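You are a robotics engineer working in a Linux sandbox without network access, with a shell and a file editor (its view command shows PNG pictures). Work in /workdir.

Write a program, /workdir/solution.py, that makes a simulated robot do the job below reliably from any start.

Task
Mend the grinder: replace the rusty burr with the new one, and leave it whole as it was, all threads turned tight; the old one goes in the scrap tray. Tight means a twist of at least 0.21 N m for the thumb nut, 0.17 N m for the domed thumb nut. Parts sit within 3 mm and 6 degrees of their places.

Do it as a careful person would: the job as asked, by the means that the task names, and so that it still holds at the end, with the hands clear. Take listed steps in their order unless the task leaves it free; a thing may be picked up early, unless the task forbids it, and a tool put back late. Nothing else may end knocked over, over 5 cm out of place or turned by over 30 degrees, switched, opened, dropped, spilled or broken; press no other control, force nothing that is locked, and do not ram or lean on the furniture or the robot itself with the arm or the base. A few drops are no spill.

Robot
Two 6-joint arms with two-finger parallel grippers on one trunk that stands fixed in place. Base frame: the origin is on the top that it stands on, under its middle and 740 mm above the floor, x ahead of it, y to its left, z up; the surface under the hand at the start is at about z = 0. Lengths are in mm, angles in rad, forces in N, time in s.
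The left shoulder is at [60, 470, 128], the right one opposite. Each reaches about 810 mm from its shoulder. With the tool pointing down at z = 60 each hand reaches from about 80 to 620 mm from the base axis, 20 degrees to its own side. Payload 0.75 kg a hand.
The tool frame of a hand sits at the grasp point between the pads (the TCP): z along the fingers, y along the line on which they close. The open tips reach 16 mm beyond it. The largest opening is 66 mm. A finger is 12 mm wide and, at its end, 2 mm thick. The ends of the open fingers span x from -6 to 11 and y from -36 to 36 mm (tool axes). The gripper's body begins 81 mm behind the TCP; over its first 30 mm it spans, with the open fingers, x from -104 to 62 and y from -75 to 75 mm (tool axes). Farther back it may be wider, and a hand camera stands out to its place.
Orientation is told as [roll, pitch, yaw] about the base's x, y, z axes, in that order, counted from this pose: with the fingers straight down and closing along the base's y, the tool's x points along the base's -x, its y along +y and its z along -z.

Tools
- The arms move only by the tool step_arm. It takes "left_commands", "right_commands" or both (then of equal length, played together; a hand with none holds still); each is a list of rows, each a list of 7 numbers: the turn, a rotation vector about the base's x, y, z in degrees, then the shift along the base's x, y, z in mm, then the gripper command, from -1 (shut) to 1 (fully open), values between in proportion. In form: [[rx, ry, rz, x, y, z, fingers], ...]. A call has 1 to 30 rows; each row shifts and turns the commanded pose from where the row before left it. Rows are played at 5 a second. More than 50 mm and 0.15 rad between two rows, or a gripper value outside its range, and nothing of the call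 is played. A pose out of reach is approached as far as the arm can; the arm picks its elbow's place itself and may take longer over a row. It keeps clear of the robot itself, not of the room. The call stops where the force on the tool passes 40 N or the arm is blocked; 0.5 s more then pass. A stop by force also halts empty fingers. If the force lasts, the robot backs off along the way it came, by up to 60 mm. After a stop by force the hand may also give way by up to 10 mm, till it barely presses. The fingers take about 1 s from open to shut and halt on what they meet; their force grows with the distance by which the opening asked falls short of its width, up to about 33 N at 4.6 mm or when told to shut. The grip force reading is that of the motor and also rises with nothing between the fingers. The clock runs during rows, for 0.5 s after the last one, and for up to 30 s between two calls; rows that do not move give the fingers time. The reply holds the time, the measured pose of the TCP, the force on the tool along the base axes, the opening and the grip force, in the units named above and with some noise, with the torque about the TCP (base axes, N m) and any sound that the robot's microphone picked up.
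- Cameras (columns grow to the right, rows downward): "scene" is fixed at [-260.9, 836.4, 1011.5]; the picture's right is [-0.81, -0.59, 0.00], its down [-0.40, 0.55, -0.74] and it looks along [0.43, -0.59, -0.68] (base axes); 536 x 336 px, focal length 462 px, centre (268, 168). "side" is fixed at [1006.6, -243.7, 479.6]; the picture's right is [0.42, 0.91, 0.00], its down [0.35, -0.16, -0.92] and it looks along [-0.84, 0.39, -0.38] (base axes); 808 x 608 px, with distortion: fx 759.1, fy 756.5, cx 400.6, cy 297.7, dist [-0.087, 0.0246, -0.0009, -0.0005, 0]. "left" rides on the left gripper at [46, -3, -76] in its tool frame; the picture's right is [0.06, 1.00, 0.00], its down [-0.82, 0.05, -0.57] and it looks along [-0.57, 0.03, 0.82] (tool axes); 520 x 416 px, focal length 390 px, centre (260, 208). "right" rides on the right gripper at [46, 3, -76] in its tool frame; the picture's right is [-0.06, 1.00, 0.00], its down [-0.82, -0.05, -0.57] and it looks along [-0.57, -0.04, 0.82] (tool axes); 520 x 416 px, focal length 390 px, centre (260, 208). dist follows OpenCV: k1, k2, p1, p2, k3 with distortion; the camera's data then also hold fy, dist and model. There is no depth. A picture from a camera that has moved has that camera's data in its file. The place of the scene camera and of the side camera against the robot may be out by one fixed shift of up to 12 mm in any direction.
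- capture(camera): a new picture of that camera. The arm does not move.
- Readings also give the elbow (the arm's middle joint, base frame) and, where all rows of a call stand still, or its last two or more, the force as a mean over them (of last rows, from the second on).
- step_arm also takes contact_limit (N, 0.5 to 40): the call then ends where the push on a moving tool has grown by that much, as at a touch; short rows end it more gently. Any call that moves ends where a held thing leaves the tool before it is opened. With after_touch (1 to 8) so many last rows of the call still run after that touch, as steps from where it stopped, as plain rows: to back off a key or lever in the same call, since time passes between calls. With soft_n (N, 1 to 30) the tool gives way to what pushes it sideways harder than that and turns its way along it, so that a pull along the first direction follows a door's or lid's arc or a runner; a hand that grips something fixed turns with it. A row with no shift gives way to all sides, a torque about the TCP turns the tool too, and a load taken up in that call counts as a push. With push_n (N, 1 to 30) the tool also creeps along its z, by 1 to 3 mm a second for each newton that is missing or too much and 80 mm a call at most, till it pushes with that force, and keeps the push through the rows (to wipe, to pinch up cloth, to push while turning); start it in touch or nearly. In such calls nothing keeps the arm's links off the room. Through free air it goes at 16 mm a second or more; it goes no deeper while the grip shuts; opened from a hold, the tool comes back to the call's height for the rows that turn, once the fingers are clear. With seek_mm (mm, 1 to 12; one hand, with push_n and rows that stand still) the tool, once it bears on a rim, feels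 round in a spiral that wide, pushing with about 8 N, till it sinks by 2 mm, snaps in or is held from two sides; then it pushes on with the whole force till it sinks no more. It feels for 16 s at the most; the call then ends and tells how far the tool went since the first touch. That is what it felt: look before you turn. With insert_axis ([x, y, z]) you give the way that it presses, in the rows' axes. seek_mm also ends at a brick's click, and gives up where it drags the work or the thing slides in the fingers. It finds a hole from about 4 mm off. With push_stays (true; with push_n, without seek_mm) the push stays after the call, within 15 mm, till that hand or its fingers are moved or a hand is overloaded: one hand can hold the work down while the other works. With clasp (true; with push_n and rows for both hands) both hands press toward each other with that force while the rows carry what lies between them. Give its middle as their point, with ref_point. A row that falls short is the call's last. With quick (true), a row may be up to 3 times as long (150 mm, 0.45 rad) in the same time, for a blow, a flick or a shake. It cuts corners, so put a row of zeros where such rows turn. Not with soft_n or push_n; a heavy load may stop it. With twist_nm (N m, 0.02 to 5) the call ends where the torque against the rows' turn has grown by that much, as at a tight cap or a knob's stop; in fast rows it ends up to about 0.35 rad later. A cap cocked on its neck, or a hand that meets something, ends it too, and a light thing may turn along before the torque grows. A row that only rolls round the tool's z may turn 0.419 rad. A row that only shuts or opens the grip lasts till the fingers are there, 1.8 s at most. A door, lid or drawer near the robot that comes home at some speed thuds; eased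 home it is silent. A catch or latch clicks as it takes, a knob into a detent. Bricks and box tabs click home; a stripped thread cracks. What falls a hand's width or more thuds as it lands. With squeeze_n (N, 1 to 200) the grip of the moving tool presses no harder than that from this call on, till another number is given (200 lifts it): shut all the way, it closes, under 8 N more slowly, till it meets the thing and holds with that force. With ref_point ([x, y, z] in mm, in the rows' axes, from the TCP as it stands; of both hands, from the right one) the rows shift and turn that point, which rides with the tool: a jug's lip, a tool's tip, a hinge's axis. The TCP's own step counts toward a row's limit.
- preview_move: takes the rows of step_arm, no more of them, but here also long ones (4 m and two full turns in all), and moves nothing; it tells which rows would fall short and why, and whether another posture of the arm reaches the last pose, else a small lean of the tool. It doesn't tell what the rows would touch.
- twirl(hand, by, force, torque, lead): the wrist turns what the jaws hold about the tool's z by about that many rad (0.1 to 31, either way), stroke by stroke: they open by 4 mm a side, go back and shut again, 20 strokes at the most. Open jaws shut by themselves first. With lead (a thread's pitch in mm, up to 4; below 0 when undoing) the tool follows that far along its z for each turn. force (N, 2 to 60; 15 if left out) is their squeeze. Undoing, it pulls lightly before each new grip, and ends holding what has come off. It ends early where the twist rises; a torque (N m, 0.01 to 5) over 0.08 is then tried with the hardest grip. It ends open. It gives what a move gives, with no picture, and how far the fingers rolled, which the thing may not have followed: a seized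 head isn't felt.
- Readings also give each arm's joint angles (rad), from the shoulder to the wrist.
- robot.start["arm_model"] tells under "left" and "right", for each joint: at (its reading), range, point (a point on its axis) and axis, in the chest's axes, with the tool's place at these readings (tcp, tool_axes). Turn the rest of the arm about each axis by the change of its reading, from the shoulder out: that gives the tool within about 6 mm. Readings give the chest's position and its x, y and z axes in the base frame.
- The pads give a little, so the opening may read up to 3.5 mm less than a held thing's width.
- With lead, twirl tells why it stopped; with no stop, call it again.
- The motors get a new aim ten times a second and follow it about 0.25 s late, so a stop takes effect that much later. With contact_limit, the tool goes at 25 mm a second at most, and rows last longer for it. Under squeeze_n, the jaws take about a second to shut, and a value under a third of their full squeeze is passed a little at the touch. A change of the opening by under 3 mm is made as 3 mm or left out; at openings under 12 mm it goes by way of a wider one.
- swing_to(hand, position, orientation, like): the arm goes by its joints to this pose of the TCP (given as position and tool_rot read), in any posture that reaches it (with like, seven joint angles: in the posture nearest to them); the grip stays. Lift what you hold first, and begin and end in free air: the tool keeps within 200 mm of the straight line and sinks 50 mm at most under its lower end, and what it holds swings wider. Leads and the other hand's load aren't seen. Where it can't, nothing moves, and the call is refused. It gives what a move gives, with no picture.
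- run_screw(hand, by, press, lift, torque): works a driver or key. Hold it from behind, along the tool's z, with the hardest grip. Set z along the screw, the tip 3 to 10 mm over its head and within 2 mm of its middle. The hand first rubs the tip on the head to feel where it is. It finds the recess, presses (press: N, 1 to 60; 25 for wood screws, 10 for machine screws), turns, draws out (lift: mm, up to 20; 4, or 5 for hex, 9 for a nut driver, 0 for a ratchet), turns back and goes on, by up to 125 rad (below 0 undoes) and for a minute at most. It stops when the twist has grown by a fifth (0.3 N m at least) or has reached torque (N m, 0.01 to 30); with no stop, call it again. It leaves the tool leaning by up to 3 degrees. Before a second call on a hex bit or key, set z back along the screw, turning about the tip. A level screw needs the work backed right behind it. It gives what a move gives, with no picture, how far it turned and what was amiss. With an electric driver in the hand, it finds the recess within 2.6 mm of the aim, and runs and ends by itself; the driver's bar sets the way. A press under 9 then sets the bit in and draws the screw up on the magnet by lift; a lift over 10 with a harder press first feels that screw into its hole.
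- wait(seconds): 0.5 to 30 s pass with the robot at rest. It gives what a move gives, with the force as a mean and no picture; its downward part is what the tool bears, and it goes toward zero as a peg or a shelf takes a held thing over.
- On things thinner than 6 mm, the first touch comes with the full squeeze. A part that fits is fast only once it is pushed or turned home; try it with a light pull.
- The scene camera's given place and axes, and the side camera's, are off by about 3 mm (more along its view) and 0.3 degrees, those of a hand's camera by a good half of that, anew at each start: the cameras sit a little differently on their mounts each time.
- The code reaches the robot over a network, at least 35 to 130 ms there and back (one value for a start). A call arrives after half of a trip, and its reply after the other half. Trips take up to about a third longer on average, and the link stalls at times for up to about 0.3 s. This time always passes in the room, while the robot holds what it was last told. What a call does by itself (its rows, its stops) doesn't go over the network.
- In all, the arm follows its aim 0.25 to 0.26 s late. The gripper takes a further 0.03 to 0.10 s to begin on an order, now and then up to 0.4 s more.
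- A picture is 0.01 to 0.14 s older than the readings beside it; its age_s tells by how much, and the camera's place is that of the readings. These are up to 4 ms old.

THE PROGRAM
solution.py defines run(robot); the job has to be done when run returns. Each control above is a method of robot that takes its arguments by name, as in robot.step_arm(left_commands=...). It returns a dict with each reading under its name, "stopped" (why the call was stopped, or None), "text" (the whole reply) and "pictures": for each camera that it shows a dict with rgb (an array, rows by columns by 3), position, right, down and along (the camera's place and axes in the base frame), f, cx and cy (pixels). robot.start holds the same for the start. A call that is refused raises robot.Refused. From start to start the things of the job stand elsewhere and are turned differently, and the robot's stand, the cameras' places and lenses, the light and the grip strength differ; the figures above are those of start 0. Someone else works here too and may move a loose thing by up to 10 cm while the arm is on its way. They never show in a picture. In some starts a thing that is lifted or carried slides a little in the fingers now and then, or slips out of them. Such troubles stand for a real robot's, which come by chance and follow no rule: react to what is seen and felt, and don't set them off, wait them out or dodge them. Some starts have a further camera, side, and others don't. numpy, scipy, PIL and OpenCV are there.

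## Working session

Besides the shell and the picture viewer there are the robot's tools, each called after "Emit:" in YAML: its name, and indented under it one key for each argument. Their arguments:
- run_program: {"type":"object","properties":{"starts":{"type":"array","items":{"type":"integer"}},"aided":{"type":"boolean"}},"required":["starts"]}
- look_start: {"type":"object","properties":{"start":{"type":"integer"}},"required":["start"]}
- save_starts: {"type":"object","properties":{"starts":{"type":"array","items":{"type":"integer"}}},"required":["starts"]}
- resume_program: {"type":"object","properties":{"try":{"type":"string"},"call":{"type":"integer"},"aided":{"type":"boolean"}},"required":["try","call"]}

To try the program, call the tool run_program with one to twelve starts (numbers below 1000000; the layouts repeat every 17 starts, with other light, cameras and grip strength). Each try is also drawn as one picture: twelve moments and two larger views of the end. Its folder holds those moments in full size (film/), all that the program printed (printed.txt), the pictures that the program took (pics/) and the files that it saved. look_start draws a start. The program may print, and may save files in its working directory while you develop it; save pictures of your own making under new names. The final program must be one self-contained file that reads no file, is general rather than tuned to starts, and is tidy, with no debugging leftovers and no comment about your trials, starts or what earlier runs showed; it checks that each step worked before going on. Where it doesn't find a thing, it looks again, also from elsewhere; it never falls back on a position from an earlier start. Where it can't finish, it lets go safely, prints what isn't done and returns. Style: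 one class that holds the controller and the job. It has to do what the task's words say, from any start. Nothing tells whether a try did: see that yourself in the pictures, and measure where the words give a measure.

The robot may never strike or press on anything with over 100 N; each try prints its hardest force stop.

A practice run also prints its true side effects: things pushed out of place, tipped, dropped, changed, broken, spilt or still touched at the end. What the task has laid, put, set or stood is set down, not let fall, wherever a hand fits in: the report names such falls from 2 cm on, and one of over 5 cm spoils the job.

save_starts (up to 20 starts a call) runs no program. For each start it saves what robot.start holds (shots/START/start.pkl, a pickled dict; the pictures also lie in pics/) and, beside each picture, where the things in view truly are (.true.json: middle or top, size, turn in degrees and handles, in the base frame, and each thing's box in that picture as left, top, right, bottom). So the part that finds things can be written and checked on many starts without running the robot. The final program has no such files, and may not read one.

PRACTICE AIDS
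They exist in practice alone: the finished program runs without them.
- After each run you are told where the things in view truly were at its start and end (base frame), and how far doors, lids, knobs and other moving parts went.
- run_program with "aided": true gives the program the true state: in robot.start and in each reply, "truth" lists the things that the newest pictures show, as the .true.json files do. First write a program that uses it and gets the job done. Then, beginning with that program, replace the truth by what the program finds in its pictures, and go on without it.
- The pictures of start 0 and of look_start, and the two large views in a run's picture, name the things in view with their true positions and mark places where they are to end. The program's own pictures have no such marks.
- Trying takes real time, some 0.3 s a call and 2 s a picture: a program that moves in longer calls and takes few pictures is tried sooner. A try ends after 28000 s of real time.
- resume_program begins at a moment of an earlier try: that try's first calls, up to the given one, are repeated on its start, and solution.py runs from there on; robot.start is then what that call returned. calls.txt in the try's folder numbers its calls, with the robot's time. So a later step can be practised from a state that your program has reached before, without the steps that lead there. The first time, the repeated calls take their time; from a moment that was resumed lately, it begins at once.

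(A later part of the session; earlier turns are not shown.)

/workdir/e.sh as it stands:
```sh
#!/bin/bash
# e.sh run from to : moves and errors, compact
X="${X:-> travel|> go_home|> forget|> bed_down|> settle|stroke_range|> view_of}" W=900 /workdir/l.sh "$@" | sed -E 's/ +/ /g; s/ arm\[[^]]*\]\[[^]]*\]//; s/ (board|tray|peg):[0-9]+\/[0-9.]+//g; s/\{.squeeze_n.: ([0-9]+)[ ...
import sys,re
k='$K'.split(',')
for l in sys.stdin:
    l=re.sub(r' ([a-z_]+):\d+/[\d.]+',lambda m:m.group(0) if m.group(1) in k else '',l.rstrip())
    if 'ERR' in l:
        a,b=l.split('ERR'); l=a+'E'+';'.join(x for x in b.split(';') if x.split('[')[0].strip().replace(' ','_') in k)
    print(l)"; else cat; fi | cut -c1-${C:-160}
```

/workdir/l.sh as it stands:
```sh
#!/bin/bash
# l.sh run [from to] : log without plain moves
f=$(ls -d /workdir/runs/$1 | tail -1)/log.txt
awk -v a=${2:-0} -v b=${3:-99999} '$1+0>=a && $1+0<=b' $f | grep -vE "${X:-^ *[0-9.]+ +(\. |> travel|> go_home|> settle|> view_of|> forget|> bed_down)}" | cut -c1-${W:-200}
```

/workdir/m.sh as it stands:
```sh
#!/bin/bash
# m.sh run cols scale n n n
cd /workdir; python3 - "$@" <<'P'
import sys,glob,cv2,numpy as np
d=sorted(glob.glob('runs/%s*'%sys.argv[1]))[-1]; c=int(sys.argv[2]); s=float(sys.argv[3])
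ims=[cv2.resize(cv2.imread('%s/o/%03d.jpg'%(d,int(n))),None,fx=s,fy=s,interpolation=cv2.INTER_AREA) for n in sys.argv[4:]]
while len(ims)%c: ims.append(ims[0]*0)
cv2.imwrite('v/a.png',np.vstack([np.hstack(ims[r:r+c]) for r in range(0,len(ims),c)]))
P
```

```bash
cd /workdir && K=body,new_burr C=150 ./e.sh 017_start0 1020 1150 | grep -v "sink"
```

```text
1022.1 . l12 [302.5 -12.5 202.2] y-59 l4 F[5.5 -9.4 3.6] T-0.01 w32.8 miss[1.1 0.6 -2.8][0.4 -0.0 0.1]
1022.1 #111 l body:168/0.89 new_burr:176/0.83 E body[2.4 2.6 -0.0] y-0.0; new burr[1.6 3.2 0.1] t0/0
1025.5 . l12 [300.5 -12.4 199.5] y-59 l5 F[-4.9 8.2 -6.5] T0.00 w32.8 miss[-0.8 0.7 2.1][-0.0 -0.1 0.0]
1025.5 #112 l body:168/0.85 new_burr:176/0.82 E body[2.3 2.5 -0.0] y0.0; new burr[1.8 3.4 0.6] t0/1
1028.8 . l12 [300.3 -14.0 193.9] y-59 l4 F[7.2 -14.4 4.1] T0.04 w32.8 miss[-0.9 -0.8 -3.6][0.1 0.4 0.0]
1032.0 . l13 [301.5 -12.3 190.1] y-59 l5 F[2.0 -5.6 1.3] T-0.01 w32.8 miss[0.3 0.9 3.6][-0.2 -0.3 -0.1]
1032.0 #113 l body:169/0.88 new_burr:177/0.83 E body[2.4 2.5 -0.0] y0.0; new burr[1.5 3.2 -0.0] t0/1
1035.4 . l12 [301.2 -13.4 195.6] y-59 l5 F[6.4 -12.7 5.2] T-0.01 w32.8 miss[-0.1 -0.3 1.7][-0.1 -0.3 0.0]
1038.4 . l12 [301.7 -13.1 190.2] y-59 l5 F[3.2 -5.5 -1.2] T-0.01 w32.8 miss[0.4 0.0 0.8][-0.2 -0.0 0.0]
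1038.4 #114 l body:169/0.88 new_burr:177/0.82 E body[2.4 2.5 -0.0] y0.0; new burr[1.9 3.5 0.3] t0/1
1042.1 . l14 [300.8 -12.0 182.2] y-59 l5 F[-2.0 3.0 -3.0] T0.03 w32.8 miss[-0.4 1.1 3.7][-0.0 -0.3 -0.0]
1042.1 #115 l body:167/0.84 new_burr:177/0.84 E body[2.4 2.4 -0.0] y0.0; new burr[1.9 2.7 0.0] t0/1
1045.5 . l12 [301.2 -13.6 183.5] y-58 l5 F[8.4 -17.2 6.3] T0.00 w32.8 miss[-0.0 0.1 -2.6][0.1 0.1 -0.1]
1048.7 . l13 [301.4 -12.1 182.5] y-58 l5 F[1.4 -0.3 -0.4] T0.02 w32.8 miss[0.2 1.6 4.0][-0.2 -0.2 -0.1]
1048.7 #116 l body:171/0.84 new_burr:176/0.84 E body[2.3 2.4 -0.0] y0.0; new burr[1.7 3.4 0.5] t0/1
1052.2 . l13 [301.1 -11.3 190.6] y-60 l5 F[-1.5 3.2 -3.4] T-0.01 w32.8 miss[-0.5 1.4 4.0][-0.2 -0.2 -0.1]
1055.3 . l12 [301.8 -12.0 185.6] y-60 l5 F[1.1 -3.0 -1.7] T0.01 w32.8 miss[0.2 0.7 1.0][-0.1 -0.2 -0.1]
1058.5 . l13 [300.9 -11.6 181.9] y-60 l5 F[5.1 -11.1 4.0] T0.01 w32.8 miss[-0.7 1.1 3.4][-0.1 -0.3 -0.2]
1058.5 #117 l body:171/0.85 new_burr:176/0.85 E body[2.3 2.4 -0.0] y0.0; new burr[2.1 3.0 0.8] t0/1
1061.8 . l12 [301.5 -11.9 177.9] y-60 l5 F[-0.3 0.7 -3.5] T0.03 w32.8 miss[-0.1 0.8 -0.6][0.2 -0.2 -0.1]
1061.8 #118 l body:169/0.84 new_burr:176/0.84 E body[2.3 2.4 -0.0] y0.1; new burr[1.6 2.7 0.7] t0/1
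1065.5 . l14 [300.3 -11.7 169.0] y-60 l5 F[3.4 -6.4 0.8] T0.03 w32.8 miss[-1.3 0.9 1.5][-0.2 -0.1 -0.1]
1065.5 #119 l body:211/0.83 new_burr:176/0.86 E body[2.3 2.4 -0.0] y0.1; new burr[1.7 2.6 -0.1] t0/1
1069.2 . l14 [300.6 -12.3 160.1] y-60 l5 F[6.3 -14.3 3.9] T0.03 w32.8 miss[-1.0 0.4 2.6][-0.3 -0.2 0.1]
1072.7 . l14 [300.6 -12.0 148.0] y-60 l5 F[-2.8 6.5 -8.9] T0.02 w32.5 miss[-1.0 0.7 2.0][-0.3 -0.3 -0.1]
1072.7 #120 l body:245/0.81 new_burr:150/0.84 E body[2.3 2.2 -0.0] y-0.0; new burr[1.8 2.3 0.5] t0/1
1075.4 . l9 [300.2 -12.1 139.7] y-60 l6 F[-1.8 1.4 -5.4] T0.02 w32.5 miss[-1.3 0.6 2.7][-0.5 -0.5 -0.0]
1078.0 . l10 [300.4 -11.9 129.9] y-60 l6 F[1.9 -6.9 0.1] T-0.01 w32.5 miss[-1.1 0.8 4.4][-0.6 -0.4 -0.0]
1078.0 #121 l body:288/0.81 new_burr:143/0.87 E body[2.3 2.2 -0.0] y-0.1; new burr[1.9 2.3 1.0] t0/1
1080.8 . l9 [300.2 -11.8 137.5] y-59 l7 F[1.7 -2.6 -2.2] T0.02 w32.5 miss[0.0 1.3 3.6][-0.6 -0.6 0.1]
1083.2 . l9 [300.1 -11.7 132.4] y-59 l8 F[-1.4 4.0 -4.1] T0.00 w32.5 miss[-0.1 1.4 6.5][-0.9 -0.7 0.0]
1083.2 #122 l body:257/0.83 new_burr:144/0.85 E body[2.2 2.2 -0.0] y-0.1; new burr[2.7 2.2 0.7] t0/1
1085.9 . l9 [300.2 -11.8 139.2] y-57 l8 F[4.6 -9.5 2.0] T0.01 w32.5 miss[-1.2 1.6 2.6][-0.2 -0.1 0.0]
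1088.4 . l9 [300.2 -11.8 134.7] y-57 l8 F[-1.9 3.7 -4.3] T0.01 w32.5 miss[-1.2 1.6 3.8][-0.3 -0.3 0.0]
1088.4 #123 l body:238/0.84 new_burr:144/0.85 E body[2.3 2.0 -0.0] y-0.1; new burr[2.7 2.1 0.7] t0/1
1090.9 . l8 [299.9 -11.3 140.7] y-61 l8 F[3.5 -6.1 -3.4] T-0.02 w32.5 miss[-0.7 0.7 2.1][-0.4 -0.3 -0.0]
1093.3 . l9 [300.1 -11.2 137.5] y-61 l9 F[2.6 -4.4 0.1] T-0.04 w32.5 miss[-0.5 0.8 5.2][-0.6 -0.5 -0.1]
1093.3 #124 l body:266/0.83 new_burr:143/0.85 E body[2.3 2.1 -0.0] y-0.1; new burr[2.8 2.4 0.6] t0/1
1096.1 . l9 [299.9 -12.0 143.8] y-56 l9 F[1.5 -1.4 -1.4] T0.01 w32.5 miss[-0.2 1.4 2.3][-0.1 -0.1 0.1]
1098.5 . l9 [299.7 -11.3 139.9] y-56 l9 F[5.4 -9.8 3.5] T-0.03 w32.5 miss[-0.4 2.1 4.5][-0.3 -0.2 0.2]
1098.5 #125 l body:233/0.85 new_burr:143/0.84 E body[2.3 2.1 -0.0] y-0.1; new burr[2.5 2.0 1.0] t0/1
1101.2 . l9 [299.9 -11.0 144.7] y-62 l9 F[-1.4 2.1 -5.1] T0.02 w32.5 miss[-1.7 1.4 0.8][-0.2 -0.0 -0.1]
1104.0 . l10 [299.9 -11.1 137.3] y-62 l9 F[0.3 -2.2 -3.6] T0.00 w32.5 miss[-1.7 1.3 4.5][-0.4 -0.3 -0.1]
1104.0 #126 l body:272/0.81 new_burr:143/0.88 E body[2.3 2.0 -0.0] y-0.1; new burr[2.7 2.4 1.6] t0/1
1106.7 . l9 [299.5 -10.8 146.7] y-58 l10 F[3.1 -6.4 0.4] T0.00 w32.5 miss[0.1 1.1 5.4][-0.6 -0.4 0.2]
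1108.9 . l8 [299.3 -11.1 142.7] y-58 l10 F[0.1 -0.8 -2.2] T-0.03 w32.5 miss[-0.1 0.8 5.5][-0.6 -0.4 0.2]
1108.9 #127 l body:230/0.83 new_burr:143/0.86 E body[2.3 0.9 -0.0] y-0.0; new burr[2.4 2.2 1.0] t0/1
1111.7 . l9 [300.1 -11.2 150.4] y-60 l11 F[-2.1 5.7 -3.5] T0.04 w32.5 miss[-0.5 2.4 3.7][-0.1 -0.2 0.1]
1114.1 . l9 [299.8 -11.7 146.4] y-60 l11 F[4.1 -7.9 2.8] T0.00 w32.5 miss[-0.8 1.9 4.9][-0.3 -0.3 0.1]
1114.1 #128 l body:231/0.81 new_burr:145/0.82 E body[2.3 0.9 -0.0] y-0.0; new burr[2.8 2.3 1.5] t0/1
1116.8 . l9 [299.3 -10.8 151.2] y-59 l11 F[3.0 -8.1 -1.3] T-0.02 w32.5 miss[-1.5 0.3 0.9][-0.2 -0.2 0.0]
1119.4 . l10 [299.5 -10.7 143.5] y-59 l11 F[1.0 -1.6 -3.6] T-0.03 w32.2 miss[-1.3 0.4 4.3][-0.7 -0.2 -0.0]
1119.4 #129 l body:228/0.84 new_burr:139/0.85 E body[3.3 0.9 -0.0] y0.0; new burr[2.6 2.2 0.7] t0/1
1122.2 . l9 [299.1 -11.1 147.9] y-57 l11 F[-0.2 4.7 -4.9] T-0.03 w32.2 miss[0.3 1.6 0.4][0.1 -0.0 0.2]
1124.8 . l10 [298.8 -11.2 140.0] y-57 l12 F[4.2 -9.6 2.5] T0.02 w32.2 miss[-0.0 1.5 3.8][-0.3 -0.4 0.2]
1124.8 #130 l body:233/0.82 new_burr:135/0.84 E body[3.2 0.8 -0.0] y0.0; new burr[2.3 1.7 1.4] t0/1
1127.5 . l9 [299.6 -10.9 144.9] y-61 l12 F[-2.8 3.8 -4.3] T0.01 w32.2 miss[-1.8 1.7 0.7][-0.2 0.1 0.0]
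1130.1 . l10 [299.4 -10.6 136.3] y-61 l12 F[0.9 -2.2 -0.1] T0.02 w32.2 miss[-2.0 2.0 3.2][-0.1 -0.0 0.0]
1132.8 . l10 [299.6 -10.5 126.6] y-61 l12 F[1.8 -3.3 -0.2] T0.00 w32.2 miss[-1.8 2.1 5.4][-0.5 -0.3 0.1]
1132.8 #131 l body:296/0.82 new_burr:136/0.85 E body[3.2 0.9 -0.0] y0.0; new burr[2.7 2.1 0.4] t0/1
1135.5 . l9 [298.8 -10.4 133.4] y-56 l13 F[6.5 -12.0 -0.8] T-0.02 w32.2 miss[-0.3 0.0 3.1][-0.6 -0.6 0.1]
1137.9 . l9 [298.6 -9.9 129.5] y-56 l13 F[5.0 -11.2 0.6] T0.01 w32.2 miss[-0.5 0.5 5.6][-0.8 -0.6 0.0]
1137.9 #132 l body:238/0.82 new_burr:136/0.84 E body[3.1 1.1 -0.0] y0.0; new burr[2.3 2.4 0.8] t0/1
1140.7 . l9 [298.8 -10.7 136.8] y-62 l13 F[3.7 -7.5 1.3] T0.01 w32.2 miss[-0.4 2.5 3.1][-0.1 -0.4 -0.1]
1143.1 . l9 [298.7 -10.8 128.2] y-62 l13 F[5.0 -8.8 2.2] T0.03 w32.2 miss[-0.5 2.4 2.6][-0.3 -0.2 0.2]
1145.7 . l10 [299.0 -10.4 118.8] y-62 l13 F[-1.8 4.3 -4.9] T-0.03 w32.2 miss[-0.2 2.8 4.5][-0.3 -0.4 0.1]
1145.7 #133 l body:321/0.75 new_burr:136/0.80 E body[3.2 1.0 -0.0] y-0.1; new burr[2.5 1.2 1.0] t0/1
1145.7 !! SETBACK the new burr won't go down
1145.7 > recover()
1145.7 > put_away(left)
1145.7 > lift(left, new burr)
1148.8 . l11 [298.7 -10.1 134.8] y-62 l14 F[4.8 -9.9 2.7] T-0.03 w32.2 miss[-0.9 1.5 3.9][-0.4 -0.4 0.1]
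```

```bash
cd /workdir && K=body,hopper C=150 ./e.sh 017_start0 1385 1505 | grep -v "sink"
```

```text
1388.3 . l12 [299.6 -11.6 227.6] y-62 l10 F[1.9 -4.2 -0.8] T0.04 w56.9 miss[-0.2 -0.2 3.4][-0.1 -0.2 0.0]
1391.3 . l12 [300.2 -10.5 220.9] y-61 l10 F[-5.5 11.7 -8.5] T-0.05 w56.9 miss[0.4 0.9 0.5][0.1 -0.0 0.1]
1394.5 . l13 [300.3 -11.4 212.5] y-61 l10 F[1.4 -4.0 -0.2] T0.00 w56.9 miss[0.5 0.0 -0.7][-0.1 -0.0 0.2]
1394.5 #181 l body:55/0.90 hopper:364/0.83 E body[2.6 1.7 -0.0] y-0.3; hopper[2.8 1.6 1.0] y4.5 t0/0
1398.3 . l14 [299.5 -10.8 199.9] y-61 l10 F[0.3 1.1 -4.7] T0.00 w56.9 miss[-0.1 0.7 -1.3][0.0 0.1 0.2]
1401.7 . l14 [298.8 -9.5 188.8] y-61 l10 F[-2.9 7.7 -6.4] T-0.01 w56.9 miss[-0.8 2.0 -0.9][0.2 -0.1 0.1]
1401.7 #182 l body:66/0.91 hopper:364/0.81 E body[2.7 1.7 -0.0] y-0.2; hopper[3.1 1.7 1.0] y3.7 t0/0
1404.5 . l9 [298.9 -9.9 182.7] y-61 l9 F[-2.3 7.1 -5.8] T0.02 w56.9 miss[-0.9 1.5 -1.5][0.2 0.2 0.2]
1404.5 #183 l body:70/0.92 hopper:364/0.83 E body[2.8 1.7 -0.0] y-0.2; hopper[2.9 1.5 0.8] y4.0 t0/0
1407.5 . l10 [298.8 -10.0 175.1] y-61 l10 F[2.7 -6.0 1.4] T-0.03 w56.9 miss[-1.1 1.4 1.9][-0.1 -0.1 0.1]
1407.5 #184 l body:87/0.93 hopper:361/0.82 E body[2.8 1.7 -0.0] y-0.2; hopper[2.7 1.7 0.3] y3.9 t0/0
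1410.1 . l8 [299.1 -10.0 170.7] y-61 l10 F[5.2 -8.6 1.5] T-0.01 w56.9 miss[-0.7 1.4 2.1][-0.2 -0.2 0.2]
1412.5 . l9 [299.2 -10.2 168.5] y-61 l10 F[1.7 -4.0 0.3] T-0.03 w56.9 miss[-0.6 1.2 6.3][-0.8 -0.4 0.0]
1412.5 #185 l body:108/0.93 hopper:349/0.83 E body[2.7 1.7 -0.0] y-0.1; hopper[3.0 1.5 0.6] y4.8 t0/0
1415.3 . l9 [298.9 -9.8 173.1] y-61 l11 F[1.2 -2.5 -1.7] T0.02 w56.9 miss[-0.8 1.5 0.8][0.0 -0.1 0.2]
1417.9 . l10 [298.8 -10.5 168.2] y-61 l11 F[6.1 -11.1 6.5] T-0.02 w56.9 miss[-0.8 0.8 6.1][-0.7 -0.4 -0.0]
1417.9 #186 l body:108/0.94 hopper:349/0.83 E body[2.6 1.6 -0.0] y-0.1; hopper[2.9 1.3 0.4] y4.8 t0/0
1420.9 . l9 [298.6 -9.5 172.7] y-60 l11 F[-1.0 1.1 -2.5] T0.00 w56.9 miss[-0.9 2.2 0.5][0.1 -0.0 0.1]
1423.5 . l10 [298.7 -10.5 167.9] y-60 l12 F[1.4 -2.7 0.7] T-0.02 w56.9 miss[-0.8 1.2 5.7][-0.7 -0.3 0.1]
1423.5 #187 l body:111/0.93 hopper:347/0.84 E body[2.6 1.5 -0.0] y-0.0; hopper[3.0 1.1 0.2] y5.0 t0/0
1426.3 . l9 [299.0 -9.2 171.1] y-62 l12 F[0.4 -1.2 -2.6] T0.07 w56.9 miss[-0.9 1.4 -0.9][0.0 0.1 0.1]
1428.7 . l9 [299.3 -10.1 168.1] y-62 l13 F[4.9 -11.4 6.9] T0.03 w56.9 miss[-0.6 0.5 5.9][-0.6 -0.5 0.1]
1428.7 #188 l body:108/0.94 hopper:344/0.84 E body[2.6 1.6 -0.0] y-0.0; hopper[2.4 1.3 0.3] y5.0 t0/0
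1431.4 . l9 [298.5 -9.0 172.1] y-61 l12 F[2.6 -3.4 -1.5] T0.00 w56.9 miss[-0.1 2.0 -0.0][0.0 -0.3 0.2]
1433.8 . l9 [298.4 -9.9 168.1] y-61 l13 F[-1.2 3.9 -6.5] T-0.01 w56.7 miss[-0.2 1.1 5.9][-0.9 -0.6 0.2]
1433.8 #189 l body:110/0.93 hopper:342/0.85 E body[2.5 1.6 -0.0] y-0.1; hopper[2.8 1.3 0.4] y5.1 t0/0
1436.6 . l9 [299.2 -9.8 171.7] y-59 l13 F[0.3 0.4 -3.3] T0.01 w56.7 miss[-0.6 1.6 -0.5][-0.0 -0.0 -0.0]
1439.2 . l10 [299.1 -9.7 168.1] y-59 l13 F[4.6 -9.7 7.3] T-0.05 w56.7 miss[-0.7 1.7 5.9][-0.5 -0.2 0.0]
1439.2 #190 l body:111/0.94 hopper:339/0.85 E body[2.5 0.7 -0.0] y-0.1; hopper[2.4 1.5 0.4] y5.0 t0/0
1442.0 . l9 [298.6 -8.9 172.7] y-63 l14 F[2.8 -5.8 0.5] T0.02 w56.7 miss[-0.6 0.8 0.6][-0.3 -0.1 0.1]
1444.4 . l9 [298.5 -9.7 167.9] y-63 l15 F[5.4 -9.2 2.3] T0.00 w56.7 miss[-0.7 0.0 5.8][-1.0 -0.6 -0.1]
1444.4 #191 l body:106/0.94 hopper:339/0.87 E body[2.5 0.7 -0.0] y-0.0; hopper[2.9 1.4 0.4] y5.8 t0/0
1447.2 . l9 [298.0 -9.0 172.0] y-58 l14 F[-1.7 4.8 -5.0] T0.00 w56.7 miss[-0.5 2.4 -0.0][-0.2 -0.0 0.1]
1449.7 . l9 [298.3 -9.6 167.8] y-58 l15 F[4.2 -9.1 5.3] T0.13 w56.7 miss[-0.2 1.8 5.8][-0.6 -0.1 0.2]
1449.7 #192 l body:112/0.92 hopper:336/0.88 E body[2.5 0.8 -0.0] y-0.1; hopper[2.8 1.3 0.2] y5.2 t0/0
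1452.5 . l9 [298.6 -8.7 172.8] y-64 l14 F[-0.8 3.8 -4.3] T0.02 w56.7 miss[-1.6 1.3 0.9][-0.1 0.1 0.1]
1454.9 . l9 [298.5 -9.4 168.1] y-64 l15 F[4.1 -8.5 4.7] T-0.01 w56.7 miss[-1.7 0.6 6.0][-0.7 -0.3 -0.1]
1454.9 #193 l body:105/0.93 hopper:335/0.88 E body[2.4 0.8 -0.0] y-0.1; hopper[2.0 1.6 0.4] y5.8 t0/0
1457.7 . l9 [298.2 -8.7 174.1] y-60 l15 F[3.0 -3.9 -2.2] T-0.01 w56.7 miss[0.3 1.0 2.2][-0.4 -0.2 0.3]
1459.9 . l8 [298.4 -8.3 171.1] y-60 l15 F[2.8 -3.1 -2.2] T-0.03 w56.7 miss[0.5 1.4 3.1][-0.4 -0.2 0.3]
1462.4 . l9 [297.9 -9.0 168.6] y-60 l16 F[7.0 -11.0 5.4] T-0.01 w56.7 miss[-0.0 0.7 6.7][-1.0 -0.6 0.3]
1462.4 #194 l body:108/0.94 hopper:336/0.89 E body[2.4 0.9 -0.0] y-0.0; hopper[2.6 0.6 0.2] y6.2 t1/1
1465.2 . l9 [298.1 -8.4 172.2] y-62 l15 F[-3.4 6.8 -5.9] T0.01 w56.7 miss[-1.3 2.9 -0.5][0.1 0.1 -0.0]
1467.8 . l10 [298.3 -9.2 167.9] y-62 l16 F[-0.2 -1.4 2.8] T0.01 w56.7 miss[-1.1 2.1 6.0][-0.6 -0.3 -0.0]
1467.8 #195 l body:108/0.94 hopper:333/0.89 E body[2.4 0.9 -0.0] y-0.1; hopper[2.8 1.6 0.4] y5.9 t0/0
1470.6 . l9 [298.3 -8.2 174.3] y-61 l16 F[1.5 -4.1 -1.6] T0.02 w56.7 miss[-1.1 0.6 2.4][-0.5 -0.2 -0.1]
1472.8 . l8 [298.2 -8.0 171.0] y-61 l16 F[2.9 -7.0 -0.8] T-0.03 w56.7 miss[-1.2 0.8 2.9][-0.5 -0.1 0.0]
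1475.2 . l9 [297.9 -8.3 169.0] y-61 l17 F[2.1 -4.9 0.2] T0.00 w56.7 miss[-1.5 0.5 7.1][-1.1 -0.3 -0.1]
1475.2 #196 l body:107/0.94 hopper:336/0.86 E body[2.3 1.0 -0.0] y-0.0; hopper[2.5 1.2 0.6] y5.8 t1/1
1478.0 . l9 [298.0 -7.9 174.2] y-59 l16 F[3.6 -6.1 0.9] T0.01 w56.7 miss[0.5 2.5 1.1][-0.2 -0.1 0.2]
1480.4 . l9 [298.0 -7.9 171.3] y-59 l16 F[-1.5 2.5 -4.5] T0.00 w56.7 miss[0.5 2.5 3.3][-0.2 -0.3 0.2]
1482.9 . l9 [297.9 -8.9 168.0] y-59 l17 F[-1.4 2.8 -4.6] T0.00 w56.7 miss[0.4 1.5 6.1][-0.7 -0.6 0.2]
1482.9 #197 l body:109/0.92 hopper:333/0.90 E body[2.3 1.0 -0.0] y-0.1; hopper[2.6 0.7 0.5] y7.1 t0/0
1485.6 . l9 [298.6 -8.3 173.7] y-63 l17 F[-1.6 0.6 -3.2] T0.04 w56.7 miss[-1.5 1.8 1.8][-0.0 0.1 -0.0]
1488.2 . l10 [298.6 -8.4 167.8] y-63 l17 F[1.0 -3.5 2.6] T0.03 w56.7 miss[-1.5 1.7 6.0][-0.4 -0.4 -0.0]
1488.2 #198 l body:106/0.94 hopper:333/0.87 E body[2.3 1.1 -0.0] y-0.0; hopper[3.2 1.0 0.4] y6.9 t0/0
1491.0 . l9 [297.4 -7.6 172.8] y-58 l17 F[0.5 -2.7 -4.1] T0.01 w56.7 miss[-0.5 0.5 0.9][-0.4 -0.2 0.2]
1493.6 . l10 [297.5 -7.7 169.1] y-58 l18 F[1.5 -4.2 0.0] T0.01 w56.7 miss[-0.4 0.4 7.2][-1.0 -0.5 0.0]
1493.6 #199 l body:109/0.93 hopper:335/0.87 E body[3.3 1.2 -0.0] y-0.0; hopper[2.4 1.4 0.8] y7.0 t1/1
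1496.4 . l9 [297.7 -8.0 174.1] y-64 l17 F[-4.3 7.9 -6.7] T0.01 w56.7 miss[-0.5 2.9 0.9][0.1 -0.0 0.3]
1498.8 . l9 [297.2 -8.2 170.0] y-64 l18 F[0.9 -1.7 -1.6] T0.02 w56.7 miss[-1.0 2.7 2.0][-0.1 -0.1 0.2]
1501.2 . l9 [297.3 -8.6 167.8] y-64 l18 F[3.2 -6.5 2.2] T0.01 w56.7 miss[-0.9 2.3 5.9][-0.5 -0.4 0.2]
1501.2 #200 l body:104/0.93 hopper:330/0.88 E body[3.2 1.2 -0.0] y-0.0; hopper[2.3 0.6 0.4] y7.1 t0/0
1501.2 !! SETBACK the hopper won't go down
1501.2 > recover()
1501.2 > put_away(left)
1501.2 > lift(left, hopper)
1504.4 . l11 [298.3 -7.2 178.3] y-64 l18 F[4.3 -8.1 0.0] T-0.03 w56.7 miss[-0.1 1.8 -1.5][0.1 0.2 -0.0]
```

```bash
cd /workdir && K=body,hopper C=150 ./e.sh 017_start0 1344 1390 | grep  "#\|plan"; ./m.sh 017_start0 2 0.9 172 176 178 185
```

```text
1344.4 plan hopper 1.2s: left yaw -59 lean 10
1356.7 #173 l body:52/0.55 hopper:298/0.96 E body[2.5 1.6 -0.0] y-0.5; hopper[2.9 1.8 -0.1] y0.7 t0/0
1359.4 #174 l body:26/0.39 hopper:332/0.96 E body[2.6 1.6 -0.0] y-0.5; hopper[2.9 1.8 -0.1] y0.7 t0/0
1362.1 #175 l body:16/0.00 hopper:373/0.96 E body[2.5 1.6 -0.0] y-0.5; hopper[2.9 1.8 -0.1] y0.7 t0/0
1364.8 #176 l body:16/0.03 hopper:394/0.95 E body[2.5 1.6 -0.0] y-0.5; hopper[2.9 1.8 -0.1] y0.8 t0/0
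1369.8 #177 l body:13/0.00 hopper:373/0.95 E body[2.5 1.7 -0.0] y-0.5; hopper[2.8 2.4 -0.3] y0.4 t0/0
1378.0 #178 l body:44/0.62 hopper:364/0.84 E body[2.7 1.6 -0.0] y-0.4; hopper[2.5 1.8 1.2] y4.1 t1/1
1381.4 #179 l body:30/0.85 hopper:364/0.84 E body[2.7 1.6 -0.0] y-0.4; hopper[2.5 1.6 0.6] y4.6 t0/0
1384.9 #180 l body:48/0.64 hopper:364/0.84 E body[2.8 1.6 -0.0] y-0.5; hopper[2.4 2.1 0.4] y3.8 t0/0
```

View /workdir/v/a.png

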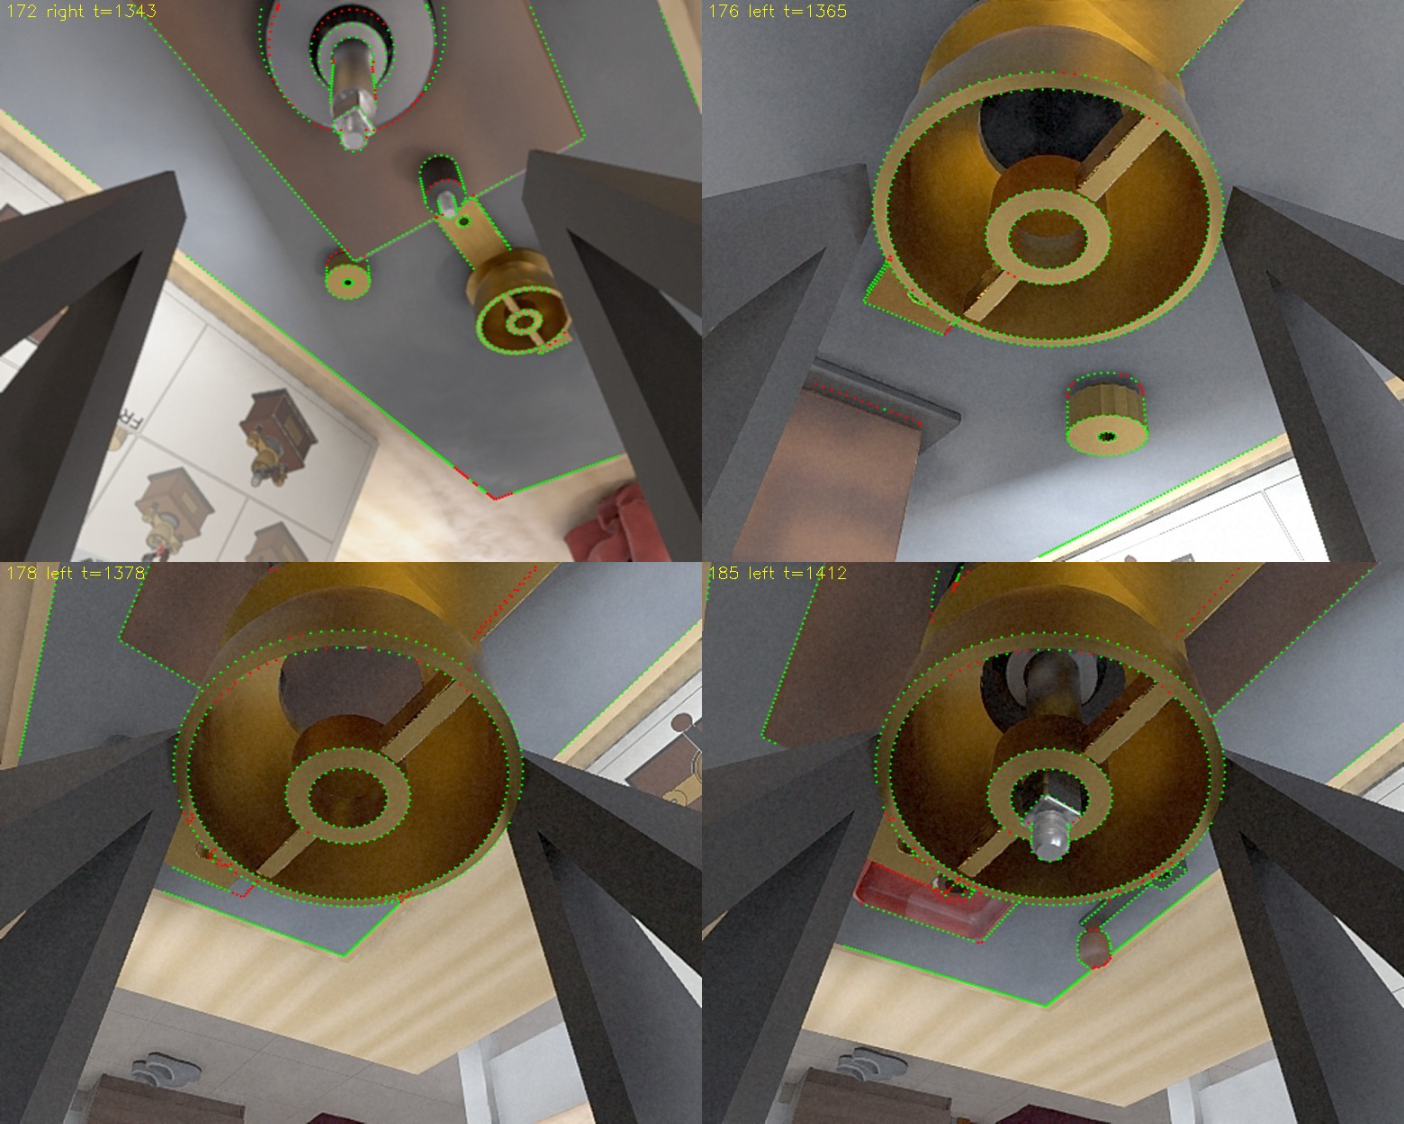

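```bash
cd /workdir && for a in "0 1560 1710" "1 1660 1820" "14 1290 1440"; do set -- $a; echo "## $1"; K=body,hopper C=130 ./e.sh 017_start$1 $2 $3 | grep  "#\|plan" | awk 'NR<=9 || NR%5==0'; done
```

```text
## 0
1561.5 #210 l body:7/0.00 hopper:347/0.87 E hopper[3.0 0.4 -0.2] y5.7 t0/0
1569.7 #211 l body:28/0.85 hopper:345/0.79 E body[3.2 0.9 -0.0] y-0.2; hopper[3.2 1.5 0.4] y5.3 t1/1
1573.0 #212 l body:30/0.83 hopper:347/0.80 E body[3.3 1.0 -0.0] y-0.2; hopper[2.7 1.4 0.4] y5.8 t0/0
1576.4 #213 l body:32/0.81 hopper:347/0.81 E body[3.4 1.0 -0.0] y-0.2; hopper[2.5 1.1 1.2] y5.9 t0/1
1583.5 #214 l body:55/0.60 hopper:347/0.81 E body[3.5 1.0 -0.0] y-0.3; hopper[2.8 0.8 0.3] y6.0 t0/0
1590.7 #215 l body:68/0.91 hopper:347/0.81 E body[3.3 1.0 -0.0] y-0.2; hopper[2.4 0.9 0.6] y5.7 t0/0
1593.6 #216 l body:69/0.92 hopper:347/0.82 E body[3.2 1.0 -0.0] y-0.1; hopper[2.8 1.0 0.7] y5.9 t0/1
1598.6 #217 l body:91/0.93 hopper:344/0.81 E body[3.1 1.0 -0.0] y-0.1; hopper[2.6 0.6 0.6] y5.8 t0/1
1603.7 #218 l body:111/0.92 hopper:339/0.82 E body[3.2 1.1 -0.0] y-0.1; hopper[2.6 0.8 0.6] y6.0 t0/0
1609.1 #219 l body:112/0.92 hopper:337/0.82 E body[3.1 0.1 -0.0] y-0.1; hopper[2.5 0.7 0.6] y5.8 t0/0
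1635.5 #224 l body:92/0.92 hopper:334/0.88 E body[3.0 0.3 -0.0] y-0.0; hopper[2.7 0.9 0.5] y6.1 t1/1
1658.0 #229 l body:109/0.93 hopper:331/0.85 E body[2.9 0.4 -0.0] y-0.0; hopper[2.3 0.1 -0.0] y6.0 t1/1
1686.7 #234 l body:109/0.93 hopper:315/0.87 E body[2.8 0.4 -0.0] y-0.1; hopper[2.9 -0.0 0.5] y6.0 t0/0
## 1
1661.7 #156 l body:11/0.73 hopper:365/0.93 E body[3.3 -3.9 0.0] y0.4; hopper[4.7 -1.8 -1.0] y0.3 t0/0
1669.5 #157 l body:33/0.87 hopper:366/0.86 E body[3.2 -3.7 0.0] y0.3; hopper[3.2 -3.6 0.7] y0.3 t2/2
1673.0 #158 l body:41/0.87 hopper:362/0.86 E body[3.2 -3.7 0.0] y0.3; hopper[3.8 -3.8 1.2] y0.2 t0/1
1676.2 #159 l body:41/0.89 hopper:362/0.87 E body[3.2 -3.6 0.0] y0.3; hopper[3.2 -3.8 1.6] y0.4 t0/1
1682.7 #160 l body:41/0.88 hopper:362/0.87 E body[3.2 -3.5 0.0] y0.3; hopper[3.0 -3.0 0.6] y0.3 t0/1
1689.1 #161 l body:41/0.90 hopper:362/0.88 E body[3.1 -3.5 0.0] y0.3; hopper[3.2 -3.1 0.8] y0.3 t0/1
1692.7 #162 l body:44/0.88 hopper:362/0.88 E body[3.1 -3.5 0.0] y0.3; hopper[3.0 -3.0 1.1] y0.4 t0/1
1699.6 #163 l body:54/0.85 hopper:362/0.88 E body[3.1 -3.5 0.0] y0.3; hopper[3.5 -3.2 1.5] y-0.4 t0/1
1703.0 #164 l body:54/0.87 hopper:362/0.88 E body[3.1 -3.4 0.0] y0.4; hopper[3.0 -3.5 0.8] y0.3 t1/1
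1712.8 #165 l body:58/0.83 hopper:362/0.89 E body[3.1 -3.4 0.0] y0.4; hopper[3.5 -3.5 0.1] y0.3 t0/1
1742.3 #170 l body:56/0.83 hopper:362/0.89 E body[3.1 -3.4 0.0] y0.5; hopper[3.3 -3.2 0.7] y0.4 t1/1
1774.5 #175 l body:52/0.89 hopper:362/0.89 E body[2.9 -3.1 0.0] y0.5; hopper[3.6 -3.0 0.1] y-0.5 t1/1
1807.4 #180 l body:98/0.88 hopper:349/0.90 E body[2.9 -2.7 0.0] y0.6; hopper[3.3 -2.8 0.5] y-0.3 t0/1
## 14
1293.2 #142 l hopper:511/0.70 E hopper[3.0 -1.0 -1.4] y-0.5 t0/0
1301.5 #143 l body:118/0.64 hopper:507/0.82 E body[1.6 -5.2 -0.0] y-0.3; hopper[1.8 -4.8 -0.9] y-0.2 t0/1
1304.8 #144 l body:128/0.64 hopper:508/0.80 E body[1.5 -5.2 -0.0] y-0.3; hopper[1.7 -4.7 -0.0] y-0.2 t0/1
1308.4 #145 l body:145/0.61 hopper:508/0.80 E body[1.5 -5.2 -0.0] y-0.3; hopper[0.9 -5.7 -0.8] y-0.0 t0/1
1315.1 #146 l body:150/0.56 hopper:508/0.80 E body[1.4 -5.2 -0.0] y-0.3; hopper[1.8 -5.0 -0.2] y-0.2 t0/1
1321.9 #147 l body:152/0.55 hopper:508/0.80 E body[1.3 -5.1 -0.0] y-0.3; hopper[1.2 -5.7 -0.4] y-0.3 t0/1
1328.3 #148 l body:97/0.59 hopper:508/0.82 E body[1.4 -5.0 -0.0] y-0.3; hopper[0.9 -5.0 -0.7] y-0.0 t0/1
1331.0 #149 l body:91/0.57 hopper:507/0.83 E body[1.4 -5.0 -0.0] y-0.4; hopper[1.8 -5.0 -0.8] y-0.1 t0/1
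1336.0 #150 l body:102/0.48 hopper:507/0.84 E body[1.5 -5.0 -0.0] y-0.5; hopper[1.5 -4.9 -0.6] y-0.2 t1/0
1344.1 #151 l body:97/0.57 hopper:507/0.85 E body[1.5 -5.0 -0.0] y-0.4; hopper[1.6 -5.5 -1.0] y0.6 t0/1
1362.2 #156 l body:100/0.50 hopper:507/0.83 E body[1.5 -4.9 -0.0] y-0.5; hopper[1.8 -5.3 -0.6] y0.6 t1/1
1384.8 #161 l body:101/0.56 hopper:507/0.83 E body[1.6 -5.2 -0.0] y-0.4; hopper[2.2 -5.7 -0.3] y-0.4 t1/0
1407.7 #166 l body:95/0.59 hopper:507/0.84 E body[1.6 -5.2 -0.0] y-0.3; hopper[1.6 -5.4 -0.4] y-0.3 t0/0
1430.5 #171 l body:88/0.62 hopper:507/0.82 E body[1.5 -5.6 -0.0] y-0.3; hopper[2.0 -5.5 -0.6] y-0.4 t1/0
```

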